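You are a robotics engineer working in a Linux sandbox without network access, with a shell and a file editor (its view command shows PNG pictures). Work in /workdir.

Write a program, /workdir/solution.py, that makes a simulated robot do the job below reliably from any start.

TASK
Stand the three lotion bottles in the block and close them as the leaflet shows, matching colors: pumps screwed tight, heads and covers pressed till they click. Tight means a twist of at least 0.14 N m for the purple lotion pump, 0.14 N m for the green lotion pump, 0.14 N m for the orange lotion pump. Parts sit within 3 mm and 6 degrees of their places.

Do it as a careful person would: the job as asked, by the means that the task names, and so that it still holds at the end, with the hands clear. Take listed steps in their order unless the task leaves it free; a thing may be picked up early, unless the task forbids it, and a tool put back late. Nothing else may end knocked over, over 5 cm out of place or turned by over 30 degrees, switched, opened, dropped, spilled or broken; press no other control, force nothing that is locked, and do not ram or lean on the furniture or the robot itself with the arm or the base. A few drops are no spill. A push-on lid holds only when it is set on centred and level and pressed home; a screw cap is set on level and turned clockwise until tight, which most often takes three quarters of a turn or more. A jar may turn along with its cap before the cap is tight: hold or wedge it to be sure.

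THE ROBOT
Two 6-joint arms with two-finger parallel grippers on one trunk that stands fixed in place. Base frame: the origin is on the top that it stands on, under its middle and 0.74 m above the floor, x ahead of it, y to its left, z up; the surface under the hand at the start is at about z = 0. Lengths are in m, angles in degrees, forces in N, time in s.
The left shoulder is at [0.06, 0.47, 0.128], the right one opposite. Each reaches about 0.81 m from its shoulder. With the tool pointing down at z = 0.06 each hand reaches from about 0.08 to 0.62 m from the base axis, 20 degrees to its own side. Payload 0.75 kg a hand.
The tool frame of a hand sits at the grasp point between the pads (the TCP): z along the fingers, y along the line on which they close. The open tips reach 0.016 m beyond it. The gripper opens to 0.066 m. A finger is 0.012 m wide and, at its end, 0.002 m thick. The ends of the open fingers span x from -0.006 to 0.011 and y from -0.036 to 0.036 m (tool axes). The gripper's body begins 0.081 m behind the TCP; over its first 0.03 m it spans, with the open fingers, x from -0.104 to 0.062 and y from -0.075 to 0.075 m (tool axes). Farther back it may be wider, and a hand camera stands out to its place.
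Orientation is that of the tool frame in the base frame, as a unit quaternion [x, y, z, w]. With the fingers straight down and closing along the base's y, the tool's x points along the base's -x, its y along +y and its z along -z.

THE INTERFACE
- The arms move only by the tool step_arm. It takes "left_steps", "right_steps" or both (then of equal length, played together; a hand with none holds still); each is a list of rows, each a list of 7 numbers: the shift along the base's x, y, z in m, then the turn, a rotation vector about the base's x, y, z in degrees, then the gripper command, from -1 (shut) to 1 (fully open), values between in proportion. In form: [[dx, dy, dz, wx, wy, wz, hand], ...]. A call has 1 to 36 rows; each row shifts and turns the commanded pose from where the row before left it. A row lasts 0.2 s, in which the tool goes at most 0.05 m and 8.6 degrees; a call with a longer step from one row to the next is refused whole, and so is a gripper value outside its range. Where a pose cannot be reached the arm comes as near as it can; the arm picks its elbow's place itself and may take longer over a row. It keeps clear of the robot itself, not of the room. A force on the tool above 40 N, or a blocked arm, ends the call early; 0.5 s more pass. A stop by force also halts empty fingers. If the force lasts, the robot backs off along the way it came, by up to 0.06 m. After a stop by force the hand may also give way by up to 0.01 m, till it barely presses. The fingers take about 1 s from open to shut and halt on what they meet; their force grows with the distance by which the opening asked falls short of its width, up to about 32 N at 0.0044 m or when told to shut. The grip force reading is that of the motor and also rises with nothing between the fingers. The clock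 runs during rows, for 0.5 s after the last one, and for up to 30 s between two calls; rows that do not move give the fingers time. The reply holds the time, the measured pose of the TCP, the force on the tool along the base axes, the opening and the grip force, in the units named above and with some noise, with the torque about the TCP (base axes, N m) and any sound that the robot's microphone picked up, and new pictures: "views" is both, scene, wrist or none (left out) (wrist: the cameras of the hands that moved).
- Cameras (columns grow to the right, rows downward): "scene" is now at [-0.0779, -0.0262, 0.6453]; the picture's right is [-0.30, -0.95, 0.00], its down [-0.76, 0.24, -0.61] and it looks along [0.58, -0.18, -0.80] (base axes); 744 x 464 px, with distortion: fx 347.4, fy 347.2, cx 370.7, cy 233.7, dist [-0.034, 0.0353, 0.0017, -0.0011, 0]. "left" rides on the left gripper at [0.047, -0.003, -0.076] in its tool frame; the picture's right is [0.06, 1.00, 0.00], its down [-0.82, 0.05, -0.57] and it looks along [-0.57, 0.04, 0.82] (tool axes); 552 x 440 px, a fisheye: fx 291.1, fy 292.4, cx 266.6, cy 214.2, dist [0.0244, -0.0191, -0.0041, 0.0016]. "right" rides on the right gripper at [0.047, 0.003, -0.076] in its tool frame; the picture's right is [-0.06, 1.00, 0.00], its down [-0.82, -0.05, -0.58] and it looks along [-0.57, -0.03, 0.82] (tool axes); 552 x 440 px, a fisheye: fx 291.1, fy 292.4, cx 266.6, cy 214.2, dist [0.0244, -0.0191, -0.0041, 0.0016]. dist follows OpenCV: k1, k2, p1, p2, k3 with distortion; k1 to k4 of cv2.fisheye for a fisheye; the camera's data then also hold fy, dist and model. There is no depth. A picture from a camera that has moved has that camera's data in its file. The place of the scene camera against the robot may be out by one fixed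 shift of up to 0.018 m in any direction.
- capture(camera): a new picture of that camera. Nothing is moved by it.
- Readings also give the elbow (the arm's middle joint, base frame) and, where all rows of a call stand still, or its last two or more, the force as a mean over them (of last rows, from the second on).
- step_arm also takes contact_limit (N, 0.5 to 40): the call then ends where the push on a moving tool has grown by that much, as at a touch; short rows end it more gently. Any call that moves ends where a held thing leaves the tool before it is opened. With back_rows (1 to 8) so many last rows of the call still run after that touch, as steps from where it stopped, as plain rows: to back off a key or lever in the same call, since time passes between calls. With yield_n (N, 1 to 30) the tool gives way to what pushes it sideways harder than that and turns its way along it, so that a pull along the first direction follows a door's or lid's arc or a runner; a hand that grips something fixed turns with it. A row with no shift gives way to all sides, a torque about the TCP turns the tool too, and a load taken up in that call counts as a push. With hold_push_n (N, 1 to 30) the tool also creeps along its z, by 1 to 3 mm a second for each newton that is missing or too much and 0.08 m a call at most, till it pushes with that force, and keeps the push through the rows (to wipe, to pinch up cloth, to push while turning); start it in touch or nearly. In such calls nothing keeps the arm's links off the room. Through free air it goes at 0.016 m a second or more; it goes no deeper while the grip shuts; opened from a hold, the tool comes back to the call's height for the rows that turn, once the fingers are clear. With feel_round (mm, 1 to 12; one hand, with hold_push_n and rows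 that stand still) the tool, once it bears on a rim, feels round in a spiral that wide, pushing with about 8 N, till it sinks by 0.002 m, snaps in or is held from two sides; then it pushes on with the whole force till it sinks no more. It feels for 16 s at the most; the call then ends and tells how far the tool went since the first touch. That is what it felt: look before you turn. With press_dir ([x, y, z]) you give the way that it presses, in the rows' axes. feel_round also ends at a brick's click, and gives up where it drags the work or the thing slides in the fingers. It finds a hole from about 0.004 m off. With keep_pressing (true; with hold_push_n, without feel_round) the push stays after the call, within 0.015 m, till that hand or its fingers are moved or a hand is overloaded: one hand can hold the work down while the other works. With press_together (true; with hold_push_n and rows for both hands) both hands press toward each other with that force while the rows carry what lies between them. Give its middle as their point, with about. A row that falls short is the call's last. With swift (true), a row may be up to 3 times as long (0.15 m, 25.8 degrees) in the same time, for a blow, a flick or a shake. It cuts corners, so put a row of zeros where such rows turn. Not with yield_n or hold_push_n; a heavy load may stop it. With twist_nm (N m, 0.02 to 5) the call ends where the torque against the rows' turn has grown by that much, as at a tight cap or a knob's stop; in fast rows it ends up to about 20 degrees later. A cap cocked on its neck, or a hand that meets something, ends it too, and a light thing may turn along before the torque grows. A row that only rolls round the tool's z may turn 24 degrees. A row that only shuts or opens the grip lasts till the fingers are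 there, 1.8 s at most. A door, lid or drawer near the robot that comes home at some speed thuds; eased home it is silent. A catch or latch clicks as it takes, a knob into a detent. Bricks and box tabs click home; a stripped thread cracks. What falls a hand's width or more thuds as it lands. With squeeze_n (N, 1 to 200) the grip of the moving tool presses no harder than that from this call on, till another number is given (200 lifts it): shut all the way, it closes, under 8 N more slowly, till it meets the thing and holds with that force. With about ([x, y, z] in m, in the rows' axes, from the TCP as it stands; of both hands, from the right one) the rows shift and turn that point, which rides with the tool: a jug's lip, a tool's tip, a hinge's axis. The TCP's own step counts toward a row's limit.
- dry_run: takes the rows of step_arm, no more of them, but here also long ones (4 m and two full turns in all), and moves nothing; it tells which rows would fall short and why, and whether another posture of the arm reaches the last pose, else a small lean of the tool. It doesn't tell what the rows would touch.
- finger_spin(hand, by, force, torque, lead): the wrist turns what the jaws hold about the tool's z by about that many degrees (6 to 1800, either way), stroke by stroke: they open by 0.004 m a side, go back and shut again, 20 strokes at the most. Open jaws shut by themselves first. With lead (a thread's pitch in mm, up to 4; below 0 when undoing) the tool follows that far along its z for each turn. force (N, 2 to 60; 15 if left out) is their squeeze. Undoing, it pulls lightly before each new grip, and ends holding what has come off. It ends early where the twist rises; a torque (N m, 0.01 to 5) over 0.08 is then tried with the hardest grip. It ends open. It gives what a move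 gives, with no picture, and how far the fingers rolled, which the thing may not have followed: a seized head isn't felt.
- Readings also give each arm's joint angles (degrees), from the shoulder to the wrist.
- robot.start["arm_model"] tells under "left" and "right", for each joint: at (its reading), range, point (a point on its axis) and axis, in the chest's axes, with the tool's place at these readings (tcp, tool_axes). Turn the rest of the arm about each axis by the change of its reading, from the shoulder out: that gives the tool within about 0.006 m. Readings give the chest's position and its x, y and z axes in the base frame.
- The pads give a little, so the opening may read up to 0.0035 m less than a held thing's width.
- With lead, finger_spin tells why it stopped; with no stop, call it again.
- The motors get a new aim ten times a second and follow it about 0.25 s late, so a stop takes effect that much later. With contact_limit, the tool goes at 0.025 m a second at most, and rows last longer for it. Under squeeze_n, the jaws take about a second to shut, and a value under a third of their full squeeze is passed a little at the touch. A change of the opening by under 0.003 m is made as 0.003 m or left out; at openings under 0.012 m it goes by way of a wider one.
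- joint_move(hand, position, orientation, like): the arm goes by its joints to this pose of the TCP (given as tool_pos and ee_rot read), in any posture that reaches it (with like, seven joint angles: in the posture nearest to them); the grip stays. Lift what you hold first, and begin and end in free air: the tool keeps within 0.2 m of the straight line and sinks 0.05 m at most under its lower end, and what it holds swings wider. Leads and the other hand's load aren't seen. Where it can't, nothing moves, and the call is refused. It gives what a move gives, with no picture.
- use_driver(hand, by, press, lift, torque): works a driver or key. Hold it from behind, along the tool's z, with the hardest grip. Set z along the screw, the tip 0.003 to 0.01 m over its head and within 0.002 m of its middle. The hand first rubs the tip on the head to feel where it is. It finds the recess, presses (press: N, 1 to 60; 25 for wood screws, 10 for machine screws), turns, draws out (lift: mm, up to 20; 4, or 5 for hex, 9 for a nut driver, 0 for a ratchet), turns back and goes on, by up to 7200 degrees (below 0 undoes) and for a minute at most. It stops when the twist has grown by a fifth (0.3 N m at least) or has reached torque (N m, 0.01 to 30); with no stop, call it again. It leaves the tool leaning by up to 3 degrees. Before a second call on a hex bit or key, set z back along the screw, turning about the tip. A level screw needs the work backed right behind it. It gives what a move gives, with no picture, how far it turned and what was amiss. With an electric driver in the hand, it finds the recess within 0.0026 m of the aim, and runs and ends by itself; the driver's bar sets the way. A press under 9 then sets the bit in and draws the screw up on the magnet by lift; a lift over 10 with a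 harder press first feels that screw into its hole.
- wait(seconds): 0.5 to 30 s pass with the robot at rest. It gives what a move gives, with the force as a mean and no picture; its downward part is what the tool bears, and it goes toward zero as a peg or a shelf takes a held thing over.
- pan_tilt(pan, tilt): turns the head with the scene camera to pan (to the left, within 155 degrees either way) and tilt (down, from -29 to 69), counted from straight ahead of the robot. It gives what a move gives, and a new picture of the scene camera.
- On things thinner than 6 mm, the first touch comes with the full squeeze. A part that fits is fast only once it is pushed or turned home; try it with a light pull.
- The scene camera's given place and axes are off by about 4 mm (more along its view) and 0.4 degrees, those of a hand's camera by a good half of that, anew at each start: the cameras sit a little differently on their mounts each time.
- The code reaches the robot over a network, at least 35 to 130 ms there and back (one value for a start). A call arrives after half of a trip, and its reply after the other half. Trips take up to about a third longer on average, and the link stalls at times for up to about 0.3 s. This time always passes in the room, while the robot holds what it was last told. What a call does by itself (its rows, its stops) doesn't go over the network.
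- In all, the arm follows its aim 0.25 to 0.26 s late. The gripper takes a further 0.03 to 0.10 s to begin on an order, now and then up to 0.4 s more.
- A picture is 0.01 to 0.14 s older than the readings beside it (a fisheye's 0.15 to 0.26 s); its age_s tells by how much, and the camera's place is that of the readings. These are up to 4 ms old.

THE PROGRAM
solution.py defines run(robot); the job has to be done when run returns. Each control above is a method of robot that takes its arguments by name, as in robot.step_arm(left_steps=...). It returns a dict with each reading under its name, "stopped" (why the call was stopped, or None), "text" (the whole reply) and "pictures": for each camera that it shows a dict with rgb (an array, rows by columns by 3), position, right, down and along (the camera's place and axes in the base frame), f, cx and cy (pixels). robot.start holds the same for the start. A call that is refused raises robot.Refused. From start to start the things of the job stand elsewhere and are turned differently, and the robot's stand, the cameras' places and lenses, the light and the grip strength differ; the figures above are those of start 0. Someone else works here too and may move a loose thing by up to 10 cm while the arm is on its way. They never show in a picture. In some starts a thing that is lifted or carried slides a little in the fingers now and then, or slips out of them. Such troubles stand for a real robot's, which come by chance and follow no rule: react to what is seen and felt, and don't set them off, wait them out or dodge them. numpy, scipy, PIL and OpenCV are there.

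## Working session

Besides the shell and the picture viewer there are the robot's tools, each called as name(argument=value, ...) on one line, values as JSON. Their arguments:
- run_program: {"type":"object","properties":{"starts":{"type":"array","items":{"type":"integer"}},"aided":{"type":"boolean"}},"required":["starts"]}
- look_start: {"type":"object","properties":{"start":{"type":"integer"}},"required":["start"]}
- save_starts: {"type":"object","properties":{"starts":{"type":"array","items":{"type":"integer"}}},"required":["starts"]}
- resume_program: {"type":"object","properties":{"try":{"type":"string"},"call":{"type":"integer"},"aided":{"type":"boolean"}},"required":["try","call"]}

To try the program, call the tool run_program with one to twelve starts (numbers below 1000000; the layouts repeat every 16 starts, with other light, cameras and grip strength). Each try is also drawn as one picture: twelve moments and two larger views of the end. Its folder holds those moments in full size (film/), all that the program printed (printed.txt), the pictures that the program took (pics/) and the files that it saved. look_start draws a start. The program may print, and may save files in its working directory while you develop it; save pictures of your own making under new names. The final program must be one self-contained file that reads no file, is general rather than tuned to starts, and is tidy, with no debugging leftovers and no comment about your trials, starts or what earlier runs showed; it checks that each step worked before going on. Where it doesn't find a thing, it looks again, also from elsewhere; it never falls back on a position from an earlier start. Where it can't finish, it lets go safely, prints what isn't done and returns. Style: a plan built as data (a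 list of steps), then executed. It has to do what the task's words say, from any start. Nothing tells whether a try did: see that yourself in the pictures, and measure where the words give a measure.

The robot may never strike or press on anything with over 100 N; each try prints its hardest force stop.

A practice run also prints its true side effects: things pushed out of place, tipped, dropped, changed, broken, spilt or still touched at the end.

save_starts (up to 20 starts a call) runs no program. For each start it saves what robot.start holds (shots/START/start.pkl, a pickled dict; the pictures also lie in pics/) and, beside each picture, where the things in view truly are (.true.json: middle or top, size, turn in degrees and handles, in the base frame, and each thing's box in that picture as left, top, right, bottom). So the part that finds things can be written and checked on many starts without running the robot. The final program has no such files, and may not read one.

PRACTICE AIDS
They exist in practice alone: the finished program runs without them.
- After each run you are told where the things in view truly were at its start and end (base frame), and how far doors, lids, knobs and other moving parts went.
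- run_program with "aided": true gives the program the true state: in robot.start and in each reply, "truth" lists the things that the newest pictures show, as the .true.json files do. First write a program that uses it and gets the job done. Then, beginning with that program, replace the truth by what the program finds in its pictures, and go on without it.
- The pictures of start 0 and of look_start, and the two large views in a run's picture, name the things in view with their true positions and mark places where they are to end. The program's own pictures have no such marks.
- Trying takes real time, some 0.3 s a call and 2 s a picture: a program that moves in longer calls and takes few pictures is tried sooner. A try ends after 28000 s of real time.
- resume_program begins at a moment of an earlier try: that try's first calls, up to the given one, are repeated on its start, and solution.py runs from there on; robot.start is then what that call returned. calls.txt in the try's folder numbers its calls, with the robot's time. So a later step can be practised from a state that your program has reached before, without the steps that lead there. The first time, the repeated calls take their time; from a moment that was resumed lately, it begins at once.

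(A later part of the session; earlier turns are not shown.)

```bash
cd /workdir && ls && wc -l src/* && cat build.sh && cat src/g_steps.py
```

```text
__pycache__
build.sh
dev
exp
mkexp.sh
pics
runs
shots
solution.py
src
start0
tmp
   135 src/a_math.py
   177 src/b_camera.py
   320 src/c_fixtures.py
   348 src/d_parts.py
   192 src/e_arm.py
   379 src/f_plan.py
   586 src/g_steps.py
  2137 total
#!/bin/bash
# build.sh [final]
cd /workdir
if [ "$1" = final ]; then cat src/[a-g]_*.py | grep -v '^ *self\.note(' > solution.py
else cat src/[a-g]_*.py dev/notes.py dev/tail.py > solution.py; fi
python3 -m py_compile solution.py && wc -l solution.py


# ---------------------------------------------------------------- the job

@dataclass
class Seat:
    """Where a kind of part ends, and how it gets there. All heights but the first count from that place."""
    height: float  # of its origin over the pocket's floor
    loose: float  # where it rests before it is fastened
    entry: float  # where it can catch on a rim
    clear: float  # where it is free of what is below
    lean: float  # the most that the hand may lean, in degrees
    push: float  # the force with which it is set on
    base: str  # the part that it goes on


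SEATS = {"bottle": Seat(0.035, 0.0, 0.0238, 0.05, 46, 5, None),
         "pump": Seat(0.07955, 0.005, 0.01475, 0.085, 61, 5, "bottle"),
         "head": Seat(0.1093, 0.002, 0.0065, 0.026, 46, 14, "pump"),
         "cover": Seat(0.1058, 0.002, 0.006, 0.042, 46, 14, "head")}
RECIPE = (("bottle", ("locate", "place")),
          ("pump", ("locate", "place", "screw")),
          ("head", ("locate", "place", "press")),
          ("cover", ("locate", "place", "press")))
TWIST, PITCH, PRESSES = 0.2, 0.0033, (15, 23, 30)
TRIES, ROUNDS = 6, 24

PARK = (0.30, 0.42, 0.25, 0, 0)
SURVEY = np.array([(0.40, 0.16, 0.19, -15, -8), (0.25, 0.04, 0.19, 35, -10), (0.30, 0.14, 0.20, 75, -10),
                   (0.12, 0.16, 0.20, 80, 0), (0.15, 0.12, 0.21, -75, 10), (0.25, 0.26, 0.20, -178, -5),
                   (0.22, 0.28, 0.22, -25, 0), (0.36, 0.36, 0.19, -90, 12), (0.47, 0.27, 0.19, -140, -12),
                   (0.42, 0.12, 0.19, -175, -15)])
UNSEEN = box((0.3, 0, 0), (0.32, 0.45, 0.145))


def mirrored(hand, x, y, z, yaw, lean):
    """A tool pose given for the left arm, for either arm."""
    return pose((x, -SIDE[hand] * y, z), downward(-SIDE[hand] * yaw * DEG, lean * DEG))


@dataclass
class Hold:
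    """A part in a hand; `grip` is its pose in the tool's axes."""
    arm: Arm
    part: Part
    grip: np.ndarray
    width: float
    down: np.ndarray  # where gravity pointed, in the tool's axes, when the part was last seen
    pushed: bool = False  # whether it has been pushed against something since, and so may have turned

    @property
    def is_firm(self):
        return abs(self.arm.width + 0.001 - self.width) < 0.004


@dataclass
class Step:
    action: str
    part: Part


class Job:
    def __init__(self, robot):
        self.link, self.calibration = Link(robot), Calibration()
        self.arms = {hand: Arm(self.link, hand, self.calibration) for hand in HANDS}
        self.parts = {(colour, kind): Part(colour, kind) for kind in SHAPES for colour in COLOURS}
        self.hold, self.chance = None, np.random.default_rng(0)

    # ------------------------------------------------------------ what stands where

    def other(self, arm):
        return next(a for a in self.arms.values() if a is not arm)

    def base(self, part):
        return self.parts.get((part.colour, SEATS[part.kind].base))

    def seat_pose(self, part, above=0.0):
        return self.calibration.place("block") @ pose(POCKETS[part.colour] + (SEATS[part.kind].height + above) * Z)

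    def seat(self, part):
        seat = SEATS[part.kind]
        return Site(self.seat_pose(part, seat.loose), np.array([(seat.clear - seat.loose) * Z]), seat.lean * DEG, True)

    def over_seat(self, part):
        """How high the part stands over its final place; infinite if it is anywhere else."""
        if part.T is None:
            return np.inf
        miss = inv(self.seat_pose(part)) @ part.T
        straight = miss[2, 2] > np.cos(25 * DEG) and (part.shape.round or miss[0, 0] > np.cos(20 * DEG))
        return miss[2, 3] if straight and norm(miss[:2, 3]) < 0.004 and miss[2, 3] > -0.004 else np.inf

    def is_set_on(self, part):
        seat = SEATS[part.kind]
        return self.over_seat(part) < (seat.loose + seat.entry) / 2

    def part_solids(self, *without):
        return [s for part in self.parts.values() if part not in without for s in part.solids]

    def solids(self, *without):
        return self.calibration.solids() + self.part_solids(*without)

    def planner(self, part, extra=()):
        stand = [Solid(s.T, s.half + GUARD * (s.half[2] > 0.05), True) for s in STAND]
        fixtures = self.calibration.solids(["block", "rack", "leaflet"])
        obstacles = [*fixtures, *self.part_solids(part), *stand, *WALLS, *extra]
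        parked = {hand: arm_solids(other, mirrored(other, *PARK)) for hand, other in zip(HANDS, HANDS[::-1])}
        return Planner(self.calibration, part, obstacles, parked, self.chance if part.failures else None)

    # ------------------------------------------------------------ moving and looking

    def travel(self, arm, T, extra=()):
        """Takes the hand, with what it holds, through free air to T."""
        balls, held = hand_balls(round(max(arm.opening, arm.width), 3)), []
        if self.hold and self.hold.arm is arm:
            held, own = [self.hold.part], self.hold.part.shape.balls
            balls = np.vstack([balls, np.c_[carry(self.hold.grip, own[:, :3]), own[:, 3]]])
        other = self.other(arm)
        solids = [TABLE, *STAND, *WALLS, *self.solids(*held), *arm_solids(other.hand, other.pose), *extra]
        for margin in (0.022, 0.014, 0.008, 0.004) if np.isfinite(arm.joints(T)).all() else ():
            path = free_path(arm, arm.joints(T), balls, solids, self.chance, margin)
            if path is not None:
                return arm.follow(path)
        raise Trouble(f"the {arm.hand} arm has no free way", (arm.hand, T))

    def park(self, arm, extra=()):
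        T = mirrored(arm.hand, *PARK)
        if norm(arm.pose[:3, 3] - T[:3, 3]) > 0.03:
            arm.opening = min(arm.opening, arm.width)
            self.travel(arm, T, extra)

    def call_in(self, hand):
        """The arm of this hand, with the other one out of its way."""
        self.park(self.other(self.arms[hand]))
        return self.arms[hand]

    @contextlib.contextmanager
    def block_measured(self):
        """Lets the parts that stand in the block go along with it while its place is measured."""
        riders, before = [p for p in self.parts.values() if self.is_set_on(p)], self.calibration.place("block")
        yield
        for part in riders:
            part.T = self.seat_pose(part) if part.done else self.calibration.place("block") @ inv(before) @ part.T

    def look(self, arm):
        """Takes a picture with the arm's camera and refines the calibration by it."""
        view = arm.take_picture()
        view.screens = arm_solids(self.other(arm).hand, self.other(arm).pose)
        if self.hold:
            self.hold.part.T = arm.pose @ self.hold.grip
        self.calibration.drift(arm.hand)
        with self.block_measured():
            view.met = self.calibration.update(view, self.part_solids())
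        view.to_arm = self.calibration.camera(view) @ inv(view.T)
        self.calibration.balance(view)
        return view

    def watch(self, arm):
        """Takes a picture, in which block and rack have to be where they were."""
        view = self.look(arm)
        for name in ("block", "rack"):
            if len(view.met[name]) >= 40 and view.met[name].mean() < 0.25:
                raise Trouble(f"the {name} is not where it was")
        return view

    def refit(self, part, view, prior):
        """Corrects the part's pose by a picture; the part has to be near if that place is in plain sight."""
        solids = self.solids(part)
        T, quality = fit(part, part.T, [view], solids, prior)
        if quality < 0.5 and not self.is_set_on(part):
            nearby = [shifted(part.T, rot(Z * turn) @ X * far) for turn in ANGLES[::6] for far in (0.007, 0.014)]
            there, better = max((fit(part, start, [view], solids, prior) for start in nearby), key=lambda f: f[1])
            T, quality = (there, better) if better > max(quality + 0.15, 0.5) else (T, quality)
        self.note("refit", part, T, quality)
        part.quality = quality
        if quality > (0.24 if norm(T[:3, 3] - part.middle) < 0.002 else 0.33):
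            part.T = T
        elif (outline(part, part.T, view, solids)[:, 9:11] == 0).all(1).sum() >= 12:
            raise Trouble(f"the {part} is not where it should be")

    def check_hold(self, view):
        """Measures how the part sits in the fingers. Returns how far it has slid, at its ends."""
        hold, part = self.hold, self.hold.part
        if not hold.is_firm:
            raise Trouble(f"the {part} is not in the fingers")
        tool, solids = inv(view.to_arm) @ hold.arm.pose, self.solids(part)

        def best_fit(moves, turn, shift):
            prior = spread((1, turn, 1), (shift, 0.0008, shift), tool[:3, :3])
            reaches = (0.004, 0.003, 0.002, 0.0012, 0.0006)
            starts = [tool @ move @ hold.grip for move in moves]
            return max((fit(part, start, [view], solids, prior, reaches) for start in starts), key=lambda f: f[1])

        down = unit(-tool[2, :3] * [1, 0, 1])
        ways = [down] + [hold.down] * bool(hold.down @ down < 0.98)
        slides = [pose(way * far) for way in ways for far in np.arange(0.004, 0.025, 0.004)]
        pivots = [pose(PAD - down * rise, rot(Y * turn)) @ pose(-PAD) for turn in ANGLES[19:30] for rise in (0, 0.004)]
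        T, quality = best_fit([np.eye(4)], 1.5, 0.0015)
        self.note("hold", part, T, quality, tool @ hold.grip)
        for moves, turn in ((slides, 0.5), (pivots, 5)):
            if moves is slides or hold.pushed or quality < 0.2:
                moved, better = best_fit(moves, turn, 0.003)
                if better > max(quality + 0.1, 0.35):
                    T, quality = moved, better
                    self.note("hold", part, moved, better, tool @ hold.grip)
        ends = np.outer([part.shape.bottom, part.shape.top], Z)
        before, hold.grip, hold.down, hold.pushed = hold.grip, inv(tool) @ T, down, False
        return norm(carry(hold.grip, ends) - carry(before, ends)).max()

    def look_at(self, part, side):
        hand, tool = self.planner(part).viewpoint(side)
        arm = self.call_in(hand)
        arm.opening = FULL_OPENING
        self.travel(arm, tool)
        return self.look(arm)

    def sweep(self, arm, attempt):
        """Takes the hand's camera over its half of the table; later attempts vary the viewpoints."""
        arm.opening, views = FULL_OPENING, []
        for stop in SURVEY + (attempt > 0) * self.chance.uniform(-1, 1, SURVEY.shape) * [0.025, 0.04, 0, 12, 4]:
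            with contextlib.suppress(Trouble):
                self.travel(arm, mirrored(arm.hand, *stop), [UNSEEN])
                views.append(self.look(arm))
        self.park(arm, [UNSEEN])
        met = np.concatenate([[0], *(m for view in views for m in view.met.values())])
        if met.mean() < 0.68 - 0.04 * attempt:
            self.calibration.forget(arm.hand)
            raise Trouble(f"the {arm.hand} camera's pictures do not agree")
        return views

    def survey(self, attempt):
        """Looks over the whole table with the head, then with each hand, and finds all parts."""
        for arm in self.arms.values():
            self.park(arm, [UNSEEN])
        pan = 4 + (attempt > 0) * self.chance.uniform(-4, 4)
        overview = View("scene", self.link.call("pan_tilt", pan=pan, tilt=54)["pictures"]["scene"])
        self.calibration.balance(overview)
        with self.block_measured():
            for name in FIXTURES:
                known = self.calibration.confirm_fixture(overview, name)
                if not (known or self.calibration.find_fixture(overview, name)):
                    raise Trouble(f"the {name} was not found")
        views = [overview] + [view for arm in self.arms.values() for view in self.sweep(arm, attempt)]
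        for view in views:
            self.calibration.update(view, keep=False)
            self.calibration.balance(view)
        self.find(self.review(views), views)
        for part in self.parts.values():
            part.gap = min(part.gap, self.over_seat(part)) if self.is_set_on(part) else np.inf

    def review(self, views):
        """Confirms the parts that are known, from the top of each bottle down. Returns the others."""
        lost = []
        for colour in COLOURS:
            capped = False
            for part in (self.parts[colour, kind] for kind in reversed(SHAPES)):
                if not (capped and part.done) and not self.confirm(part, views):
                    part.T, part.done = None, False
                    lost.append(part)
                capped |= self.is_set_on(part)
        return lost

    def confirm(self, part, views):
        """Whether the part is still about where it was last; refines its pose."""
        if part.T is None:
            return False
        T, quality = fit_again(part, part.T, views, self.solids(part))
        self.note("confirm", part, T, quality)
        part.T = T
        part.done &= self.is_set_on(part)
        return quality > (0.4 if part.done else 0.5)

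    def find(self, parts, views):
        """Searches for the parts; looks closely at those whose pose, label or open end is in doubt."""
        seats = {part: self.seat_pose(part, SEATS[part.kind].loose) for part in parts}
        for closer in (True, False):
            find_parts(seats, views, self.solids(*parts))
            vague = [p for p in parts if closer and p.T is not None and p.quality < 0.55]
            for part, way in itertools.product(vague, ANGLES[::16]):
                with contextlib.suppress(Trouble):
                    views.append(self.look_at(part, rot(Z * way) @ unit(X + Z)))
            if not vague:
                break
        for part in parts:
            part.T = part.T if part.quality > 0.42 - 0.04 * part.failures else None
        for part in (p for p in parts if p.T is not None):
            faces = [-Z, Z] if part.shape.round else [-X, X, -Y, Y]
            for side in [part.T[:3, :3] @ face for face in faces]:
                if orient(part, views, self.solids(part)) < 0.6 and side[2] > -0.5:
                    with contextlib.suppress(Trouble):
                        views.append(self.look_at(part, side))
            self.note("found", part, part.T, part.quality, orient(part, views, self.solids(part)))

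    # ------------------------------------------------------------ handling

    def aim(self, arm, part, tool, opening):
        """Takes the open hand to before the part. Returns the tool pose, corrected by a look from there."""
        arm.opening = opening
        self.travel(arm, arm.eased(withdrawn(part.shape, tool)))
        view, before = self.watch(arm), part.T
        self.refit(part, view, spread((0.7, 0.7, 5) if part.upright else (2, 2, 5), (0.003, 0.003, 0.001)))
        return view.to_arm @ part.T @ inv(before) @ tool

    def reach_for(self, arm, part, tool, across=0.001, along=0.0012):
        near = withdrawn(part.shape, tool, 0.6)
        arm.move(near)
        arm.settle(near, 0.0015, 0.006, 2)
        arm.move(withdrawn(part.shape, tool, 0.04), 0.005)
        arm.settle(tool, across, along)

    def grip(self, arm, part, width):
        arm.set_jaws(0, squeeze_n=part.shape.squeeze)
        if abs(arm.width + 0.001 - width) > 0.003:
            raise Trouble(f"the fingers did not close on the {part} as they should")

    def pick(self, part, direct=True):
        """Lifts the part with the grasp that its route begins with. Returns the site to take it to."""
        for _ in range(3):
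            site, grasp, goal = self.planner(part).route(self.seat(part), direct)
            arm, part.T = self.call_in(grasp.hand), site.T
            tool = self.aim(arm, part, grasp.tool, grasp.opening)
            if norm(tool[:3, 3] - grasp.tool[:3, 3]) < 0.005:
                break
        else:
            raise Trouble(f"the {part} does not keep still")
        self.reach_for(arm, part, tool)
        self.grip(arm, part, grasp.width)
        tool = arm.pose
        grip = inv(tool) @ part.T
        grip[1, 3] -= carry(grip, grip[:3, 2] @ (PAD - grip[:3, 3]) * Z)[1]
        self.hold, arm.load = Hold(arm, part, grip, grasp.width, unit(-tool[2, :3] * [1, 0, 1])), part.shape.weight
        for shift in site.way_out:
            arm.move(shifted(tool, shift), 0.006)
        self.check_hold(self.look(arm))
        return goal if np.isfinite(self.planner(part).release(self.hold, goal).cost) else self.spare_site()

    def spare_site(self):
        """The free spot on which the held part can best be set down."""
        planner = self.planner(self.hold.part)
        sites = planner.stations()
        costs = [planner.release(self.hold, site).cost for site in sites]
        if not np.isfinite(costs).any():
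            raise Trouble(f"there is no room for the {self.hold.part}")
        return sites[np.argmin(costs)]

    def carry_to(self, site):
        """Takes the held part to above a site. Returns how to leave it there, and the view from above."""
        hold = self.hold
        for _ in range(3):
            release = self.planner(hold.part).release(hold, site)
            if not np.isfinite(release.cost):
                break
            placed = release.tool @ hold.grip
            self.travel(hold.arm, shifted(release.tool, site.way_out[-1]))
            view = self.watch(hold.arm)
            if self.check_hold(view) < 0.005:
                release.tool = placed @ inv(hold.grip)
                return release, view
        raise Trouble(f"the {hold.part} sits badly in the fingers")

    def lower(self, arm, tool, above):
        """Goes straight down to a height over a tool pose, and arrives there going down."""
        arm.move(pose((*tool[:2, 3], arm.pose[2, 3] - 0.003), tool[:3, :3]), 0.003)
        arm.move(shifted(tool, (above + 0.006) * Z), 0.006)
        arm.settle(shifted(tool, (above + 0.005) * Z), 0.0006, 0.0015)
        arm.move(shifted(tool, above * Z), 0.002)

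    def let_go(self, opening):
        """Opens the hand, draws it back and sees where the part has come to rest."""
        arm, part = self.hold.arm, self.hold.part
        part.T, tool = arm.pose @ self.hold.grip, arm.pose
        arm.set_jaws(opening)
        self.hold, arm.load = None, 0.0
        arm.move(withdrawn(part.shape, tool))
        return self.look(arm)

    def set_down(self, site):
        part = self.hold.part
        release, _ = self.carry_to(site)
        self.lower(self.hold.arm, release.tool, 0.0)
        placed = release.tool @ self.hold.grip
        view = self.let_go(release.opening)
        part.T = placed
        self.refit(part, view, spread((2, 2, 8), (0.006, 0.006, 0.001)))

    def feel_in(self, tool):
        """Lowers the held part onto its seat and feels for the fit. Returns whether it went in."""
        hold, snaps = self.hold, self.link.snaps
        arm, part, seat = hold.arm, hold.part, SEATS[hold.part.kind]
        goal, rim = tool @ hold.grip, seat.entry - seat.loose

        def is_down():
            miss = (arm.pose @ hold.grip - goal)[:3, 3]
            return -0.007 < miss[2] < rim / 2 and norm(miss[:2]) < 0.6 * part.shape.half[0]

        with contextlib.suppress(Trouble):
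            self.lower(arm, tool, rim + 0.002)
            arm.push(seat.push, feel_round=3)
            self.note("felt", part, arm.pose, 0, tool, arm.last_push)
        if part.kind == "pump" and not is_down():  # one that has only slid in the fingers would lift its bottle out
            self.check_hold(self.look(arm))
        hold.pushed = True
        return self.link.snaps > snaps or is_down()

    def set_on(self, site):
        """Puts the held part into its pocket, or onto the part below it; if it catches, lifts it and aims again."""
        arm, part = self.hold.arm, self.hold.part
        seat, base, snaps = SEATS[part.kind], self.base(part), self.link.snaps
        for _ in range(3):
            release, view = self.carry_to(site)
            target = self.seat_pose(part, seat.loose)
            if base:
                with contextlib.suppress(Trouble):
                    self.refit(base, view, spread(0.5, (0.001, 0.001, 0.0005)))
                target = shifted(target, (base.middle - self.seat_pose(base)[:3, 3]) * [1, 1, 0])
            tool = view.to_arm @ target @ inv(site.T) @ release.tool
            if self.feel_in(tool):
                break
            arm.move(shifted(arm.pose, site.way_out[-1] + (tool - arm.pose)[2, 3] * Z), 0.006)
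        else:
            raise Trouble(f"the {part} does not go in")
        clicked = self.link.snaps > snaps
        view = self.let_go(release.opening)
        part.gap = 0 if clicked else seat.loose
        part.T = self.seat_pose(part, part.gap)
        self.refit(part, view, spread(2, (0.001, 0.001, 0.006)))
        if not self.is_set_on(part):
            raise Trouble(f"the {part} does not sit right")
        part.done = clicked or base is None

    def recover(self):
        """Sets down what a hand holds, to be searched for anew, and takes both hands out of the way."""
        if hold := self.hold:
            if hold.is_firm and "left the tool" not in str(self.link.state["stopped"]):
                with contextlib.suppress(*SETBACKS):
                    self.put_away(hold)
            self.hold, hold.part.T = None, None
        for arm in self.arms.values():
            arm.load = 0.0
            with contextlib.suppress(*SETBACKS):
                if arm.opening == 0 and arm.width > 0.002:
                    arm.set_jaws(min(arm.width + 0.012, FULL_OPENING))
                if arm.pose[2, 3] < 0.17:
                    arm.move(arm.pose @ pose(-0.04 * Z))

    def put_away(self, hold):
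        self.check_hold(self.look(hold.arm))
        release = self.planner(hold.part).release(hold, self.spare_site())
        self.travel(hold.arm, shifted(release.tool, 0.035 * Z))
        hold.arm.move(release.tool, 0.003, may_stop=True)
        self.let_go(release.opening)

    # ------------------------------------------------------------ the steps of the plan

    @staticmethod
    def locate(part):
        if part.T is None:
            raise Trouble(f"the {part} was not found")

    def set_aside(self, part):
        """Moves a part to a free spot while it can still be reached."""
        self.set_down(self.pick(part, direct=False))

    def place(self, part):
        for _ in range(5):
            if self.is_set_on(part):
                part.done |= part.kind == "bottle"
                return
            site = self.pick(part)
            (self.set_on if site.seat else self.set_down)(site)
        raise Trouble(f"the {part} did not get to its place")

    def stroke(self, part):
        """Grips the pump and turns it as far as the wrist goes. Returns the angle, and whether the twist stopped it."""
        part.T = self.seat_pose(part, max(part.gap, 0))
        hand, tools = self.planner(part).stroke(self.seat_pose(part)[:3, 3])
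        arm, width = self.call_in(hand), part.shape.grips[0][2]
        aimed = self.aim(arm, part, tools[0], width + 0.016)
        if part.quality < 0.25 or not self.is_set_on(part):
            raise Trouble(f"the {part} does not sit right")
        tools = tools + pose((aimed - tools[0])[:3, 3] * [1, 1, 0]) - np.eye(4)
        self.reach_for(arm, part, tools[0], 0.0012, 0.003)
        path = arm.pose @ inv(tools[0]) @ tools
        twists = arm.commands(arm.leading(arm.joint_path(path[1:])))
        self.grip(arm, part, width)
        reply = arm.play(twists, may_stop=True, twist_nm=TWIST, hold_push_n=3, press_dir=[0, 0, -1])
        done = norm(arm.pose[:3, 0] - path[:, :3, 0]).argmin()
        self.note("stroke", part, arm.pose, done * 7.5, path[done], reply)
        angle = ANGLES[done] - ANGLES[0]
        part.gap -= PITCH * angle / (2 * np.pi)
        arm.set_jaws(width + 0.016)
        arm.move(withdrawn(part.shape, tools[done], 0.5))
        arm.move(arm.eased(withdrawn(part.shape, tools[done])))
        return angle, "torque grew" in str(reply["stopped"])

    def screw(self, part):
        """Turns the pump clockwise, stroke by stroke, until it is down and resists the full twist twice running."""
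        stalls = 0
        for _ in range(16):
            angle, stalled = self.stroke(part)
            stalls = stalled * (1 + stalls * (angle < 30 * DEG))
            if stalls == 2:
                break
        else:
            raise Trouble(f"the {part} does not tighten")
        if part.gap > 0.0018:
            raise Trouble(f"the {part} is not screwed down")
        part.T, part.done = self.seat_pose(part), True

    def press(self, part):
        """Presses on the part with shut fingers, harder each time, until it clicks."""
        if part.done:
            return
        site = Site(pose(part.middle), np.array([0.02 * Z]), 31 * DEG, True)
        tips = np.array([grasp_pose((part.shape.top + 0.001, 0), 0, lean) for lean in ANGLES[20:29]])
        grasp = self.planner(part).choose(site, (site.T @ about_axis(part.shape) @ tips[:, None]).reshape(-1, 4, 4), 0)
        if not np.isfinite(grasp.cost):
            raise Trouble(f"no hand can press the {part}")
        arm, snaps = self.call_in(grasp.hand), self.link.snaps
        arm.opening = 0
        self.travel(arm, shifted(grasp.tool, 0.025 * Z))
        self.lower(arm, grasp.tool, 0.002)
        for force in PRESSES:
            if self.link.snaps == snaps:
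                arm.push(force, 12)
                self.note("press", part, arm.pose, force, grasp.tool, arm.last_push)
        arm.move(shifted(arm.pose, 0.03 * Z))
        if self.link.snaps == snaps and part.gap > 0.001:
            raise Trouble(f"the {part} did not click")
        part.T, part.gap, part.done = self.seat_pose(part), 0, True

    # ------------------------------------------------------------ the plan

    def in_the_way(self):
        """The loose parts that will be much harder to take once the bottles stand in the block."""
        bottles = [p for p in self.parts.values() if p.kind == "bottle" and not p.done]
        standing = [s.placed(self.seat_pose(p)) for p in bottles for s in p.shape.solids]
        near = [p for p in self.parts.values() if p.kind != "bottle" and p.T is not None and not self.is_set_on(p)
                and any(s.distance(p.middle) < 0.1 for s in standing)]
        return [p for p in near if self.planner(p, standing).difficulty > max(self.planner(p).difficulty + 0.4, 0.9)]

    def is_due(self, part):
        """Whether the part is still to be done, and neither it nor a part below it has been given up."""
        base = self.base(part)
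        return not part.done and part.failures < TRIES and (base is None or base.done or self.is_due(base))

    def plan(self):
        """The steps that are left, in the leaflet's order; within a kind, the easiest part goes first."""
        steps = [Step("locate", part) for part in self.parts.values() if part.T is None and not part.failures]
        steps += [Step("set_aside", part) for part in self.in_the_way() if part.failures < 2]
        for kind, actions in RECIPE:
            parts = [p for p in self.parts.values() if p.kind == kind and self.is_due(p)]
            parts.sort(key=lambda p: (p.failures, 9 if p.T is None else self.planner(p).difficulty))
            steps += [Step(action, part) for part in parts for action in actions]
        return steps

    def execute(self, steps):
        for step in steps:
            try:
                self.note("step", step.part, step.action)
                getattr(self, step.action)(step.part)
            except SETBACKS as trouble:
                step.part.failures += 1
                step.part.blocked += getattr(trouble, "blocked", ())
                raise

    def work(self):
        """Looks, plans and acts until a last look shows that nothing is left to do."""
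        for attempt in range(ROUNDS):
            try:
                self.survey(attempt)
                steps = self.plan()
                if not steps:
                    break
                self.execute(steps)
            except SETBACKS as trouble:
                print(f"Looking again: {trouble}.")
                self.recover()
        for arm in self.arms.values():
            with contextlib.suppress(*SETBACKS):
                self.park(arm)
        left = [str(part) for part in self.parts.values() if not part.done]
        print("Not done: " + ", ".join(left) + "." if left else "All three bottles are closed.")


def run(robot):
    Job(robot).work()
```

```bash
cd /workdir && cat src/e_arm.py
```

```text
# ---------------------------------------------------------------- driving an arm

FULL_OPENING = 0.066
CAMERA, SIGHT = np.array([0.047, 0, -0.0757]), unit(np.array([-0.57, 0, 0.82]))  # in tool axes
SLACK = DEG * np.array([0.4, 1.3, 0.65, 1.5, 1.7, 1.5])  # by how much each joint trails its command, per N m
STIFFNESS = 2500  # N / m, of the hand against what it presses on


class Trouble(Exception):
    """A step did not go as planned; the robot looks again and plans anew."""

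    def __init__(self, text, *blocked):
        super().__init__(text)
        self.blocked = blocked  # pairs of a hand and a pose that it could not get to


SETBACKS = (Trouble, ValueError, IndexError)  # the latter two arise where a fit or search has nothing to go by


class Link:
    """Calls the robot and keeps its newest readings."""

    def __init__(self, robot):
        self.robot, self.state, self.snaps = robot, dict(robot.start), 0

    def call(self, name, **arguments):
        try:
            reply = getattr(self.robot, name)(**arguments)
        except self.robot.Refused as refusal:
            raise Trouble(f"{name} was refused: {refusal}") from None
        self.state = {key: value for key, value in self.state.items() if "mean" not in key} | reply
        self.snaps += "snap" in str(reply.get("heard"))
        return reply


def sag(hand, q):
    """By how much each soft joint's command has to lead it to bear the arm's weight."""
    _, axes, T = chain(hand, q)
    upper, fore = np.sin(q[1] + CRANK), np.sin(q[1] + q[2])
    wrist = axes @ np.cross(Z, T[:3, 2]) * [0, 0, 0, -0.7, -0.5, 0]
    return DEG * (wrist + [0, -0.24 - 1.55 * upper - 0.24 * fore, -0.2 + 0.1 * upper - 0.2 * fore, 0, 0, 0])


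def friction(hand, q):
    """By how much more a moving joint trails its command; at the shoulder that grows with the load."""
    return SLACK * [0.08, 0.41 + 0.305 * abs(sag(hand, q)[1]) / DEG, 0.55, 0.03, 0.115, 0.02]


class Arm:
    """One arm, moved in true (calibrated) coordinates. Its commands lead the joints by sag and friction."""

    def __init__(self, link, hand, calibration):
        self.link, self.hand, self.calibration = link, hand, calibration
        self.opening, self.load, self.camera_shifts = FULL_OPENING, 0.0, []

    def reading(self, name):
        return np.array(self.link.state[f"{self.hand}_{name}"], float)

    @property
    def q(self):
        coarse = self.reading("joint angles")[[0, 1, 3, 4, 5, 6]] * DEG
        T = pose(self.reading("tool_pos"), Rotation.from_quat(self.reading("ee_rot")).as_matrix())
        fine = inverse_near(self.hand, T, coarse)
        return fine if np.abs(fine - coarse).max() < 2 * DEG else coarse

    @property
    def pose(self):
        return self.calibration.tool(self.hand, self.q)

    @property
    def width(self):
        return float(self.reading("gripper_width"))

    def joints(self, T):
        return self.calibration.joints(self.hand, T)

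    def eased(self, T):
        """T, leaning outward as far as it takes to keep the elbow well bent."""
        axis = np.cross(unit((T[:3, 3] - SHOULDER[self.hand]) * [1, 1, 0]), Z)
        leaning = [nudged(T, np.r_[axis * lean * DEG, 0 * Z]) for lean in range(0, 11, 2)]
        return next((L for L in leaning if self.joints(L)[2] > 44 * DEG), leaning[-1])

    def load_torques(self, q):
        return -self.load * jacobian(self.hand, q)[5]

    def strain(self):
        """The joints' torques that the arm's own weight and its load do not explain."""
        if f"{self.hand}_mean force" not in self.link.state:
            self.play(may_stop=True)
        q = self.q
        points, axes, _ = chain(self.hand, q)
        torques = np.cross(axes, points[3] - points) @ self.reading("mean force") + axes @ self.reading("torque")
        return torques - self.load_torques(q) - [0, 0.135 - 0.094 * sag(self.hand, q)[1] / DEG, 0.06, 0, 0, 0]

    def lead(self):
        """The share of each joint's friction by which the command now leads it."""
        limit = 1.2 + 0.4 * self.load
        return np.clip(-SLACK * self.strain() / friction(self.hand, self.q), -limit, limit)

    def contact(self):
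        """The force on the tool that friction does not explain."""
        excess = self.strain() + self.lead() * friction(self.hand, self.q) / SLACK
        return np.linalg.lstsq(jacobian(self.hand, self.q)[3:].T, excess, rcond=None)[0]

    def play(self, twists=(), still=3, may_stop=False, **options):
        """Moves the command by the twists, then rests. Returns the last reply."""
        grip, rows = float(np.clip(2 * self.opening / FULL_OPENING - 1, -1, 1)), []
        for step in twists:
            n = int(max(norm(step[3:]) / 0.049, norm(step[:3]) / (8.4 * DEG))) + 1
            rows += [[*step[3:] / n, *step[:3] / n / DEG, grip]] * n
        rows += [[0, 0, 0, 0, 0, 0, grip]] * still
        for batch in np.array_split(rows, (len(rows) + 35) // 36):
            reply = self.link.call("step_arm", **{f"{self.hand}_steps": batch.tolist()}, **options)
            if reply["stopped"] and not may_stop:
                raise Trouble(f"the {self.hand} arm was stopped: {reply['stopped']}")
            if reply["stopped"]:
                break
        return reply

    def commands(self, targets):
        """The twists that take the command through pairs of joint angles and leads."""
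        poses = [forward(self.hand, q + sag(self.hand, q) - SLACK * self.load_torques(q) + by * friction(self.hand, q))
                 for q, by in [(self.q, self.lead()), *targets]]
        return list(map(twist_between, poses, poses[1:]))

    def leading(self, path):
        """Pairs each posture of a path with the leads that get the joints there."""
        lead = self.lead()
        for q, step in zip(path, np.diff(path, axis=0, prepend=[self.q])):
            lead = np.where(np.abs(step) > 0.02 * DEG, np.sign(step), lead)
            yield q, lead

    def joint_path(self, poses):
        path = self.joints(np.array(poses))
        if not np.isfinite(path).all() or np.abs(np.diff(path, axis=0, prepend=[self.q])).max() > 45 * DEG:
            raise Trouble("a pose is out of reach")
        return path

    def follow(self, path, **options):
        """Runs through a list of joint angles."""
        return self.play(self.commands(self.leading(path)), **options)

    def move(self, T, pace=0.008, **options):
        """Goes straight to T, by `pace` in each row."""
        start = self.pose
        step = twist_between(start, T)
        n = int(max(norm(step[3:]), norm(step[:3]) / 8) / pace) + 1
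        return self.follow(self.joint_path([nudged(start, step * k / n) for k in range(1, n + 1)]), **options)

    def settle(self, T, across, along, rounds=8):
        """Corrects the command until the tool rests at T, sparing the sticky shoulder; gives way to what it touches."""
        limits = np.r_[[1.2 * DEG] * 3, across, across, along]
        for _ in range(rounds):
            lead, force, q, miss = self.lead(), self.contact(), self.q, twist_between(self.pose, T) / limits
            if norm(force) > 4:
                self.play([np.r_[0 * Z, force / STIFFNESS]])
                break
            if max(norm(miss[:3]), norm(miss[3:5]), abs(miss[5])) < 1:
                break
            for used in (np.arange(6) != 1, np.ones(6)):
                J = jacobian(self.hand, q) / limits[:, None] * used
                step = np.linalg.solve(J.T @ J + 0.05 / DEG ** 2 * np.eye(6), J.T @ miss)
                if norm(miss - J @ step) < 0.7:
                    break
            off = np.abs(J * step).max(0) > 0.3
            self.play(self.commands([(q + 0.9 * off * step, np.where(off, np.sign(step), 0.7 * lead))]))
        miss = twist_between(self.pose, T)
        if norm(miss[3:5]) > 0.005 or abs(miss[5]) > along + 0.004:
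            raise Trouble(f"the {self.hand} hand could not be brought into place", (self.hand, T))

    def take_picture(self):
        """A view from the hand's camera, its place freed of the steady shift between camera and tool readings."""
        view = View(self.hand, self.play(still=2, views="wrist")["pictures"][self.hand], self.q)
        self.camera_shifts.append(view.eye - carry(forward(self.hand, view.q), CAMERA + 0.0028 * SIDE[self.hand] * Y))
        view.read = shifted(view.read, -np.mean(self.camera_shifts, 0))
        view.T = self.calibration.camera(view)
        view.mask_fingers(self.pose, self.width)
        return view

    def set_jaws(self, opening, **options):
        self.opening = opening
        return self.play(**options)

    def push(self, force, rows=10, **options):
        """Creeps straight down until it presses with the force, then takes the load off again."""
        self.play(still=rows, may_stop=True, hold_push_n=force, press_dir=[0, 0, -1], **options)
        self.play(may_stop=True)
        load = self.link.state.get(f"{self.hand}_mean force", 0 * Z)[2]
        if load > 5:
            self.play([np.r_[0 * Z, (load - 3) / STIFFNESS * Z]])
```

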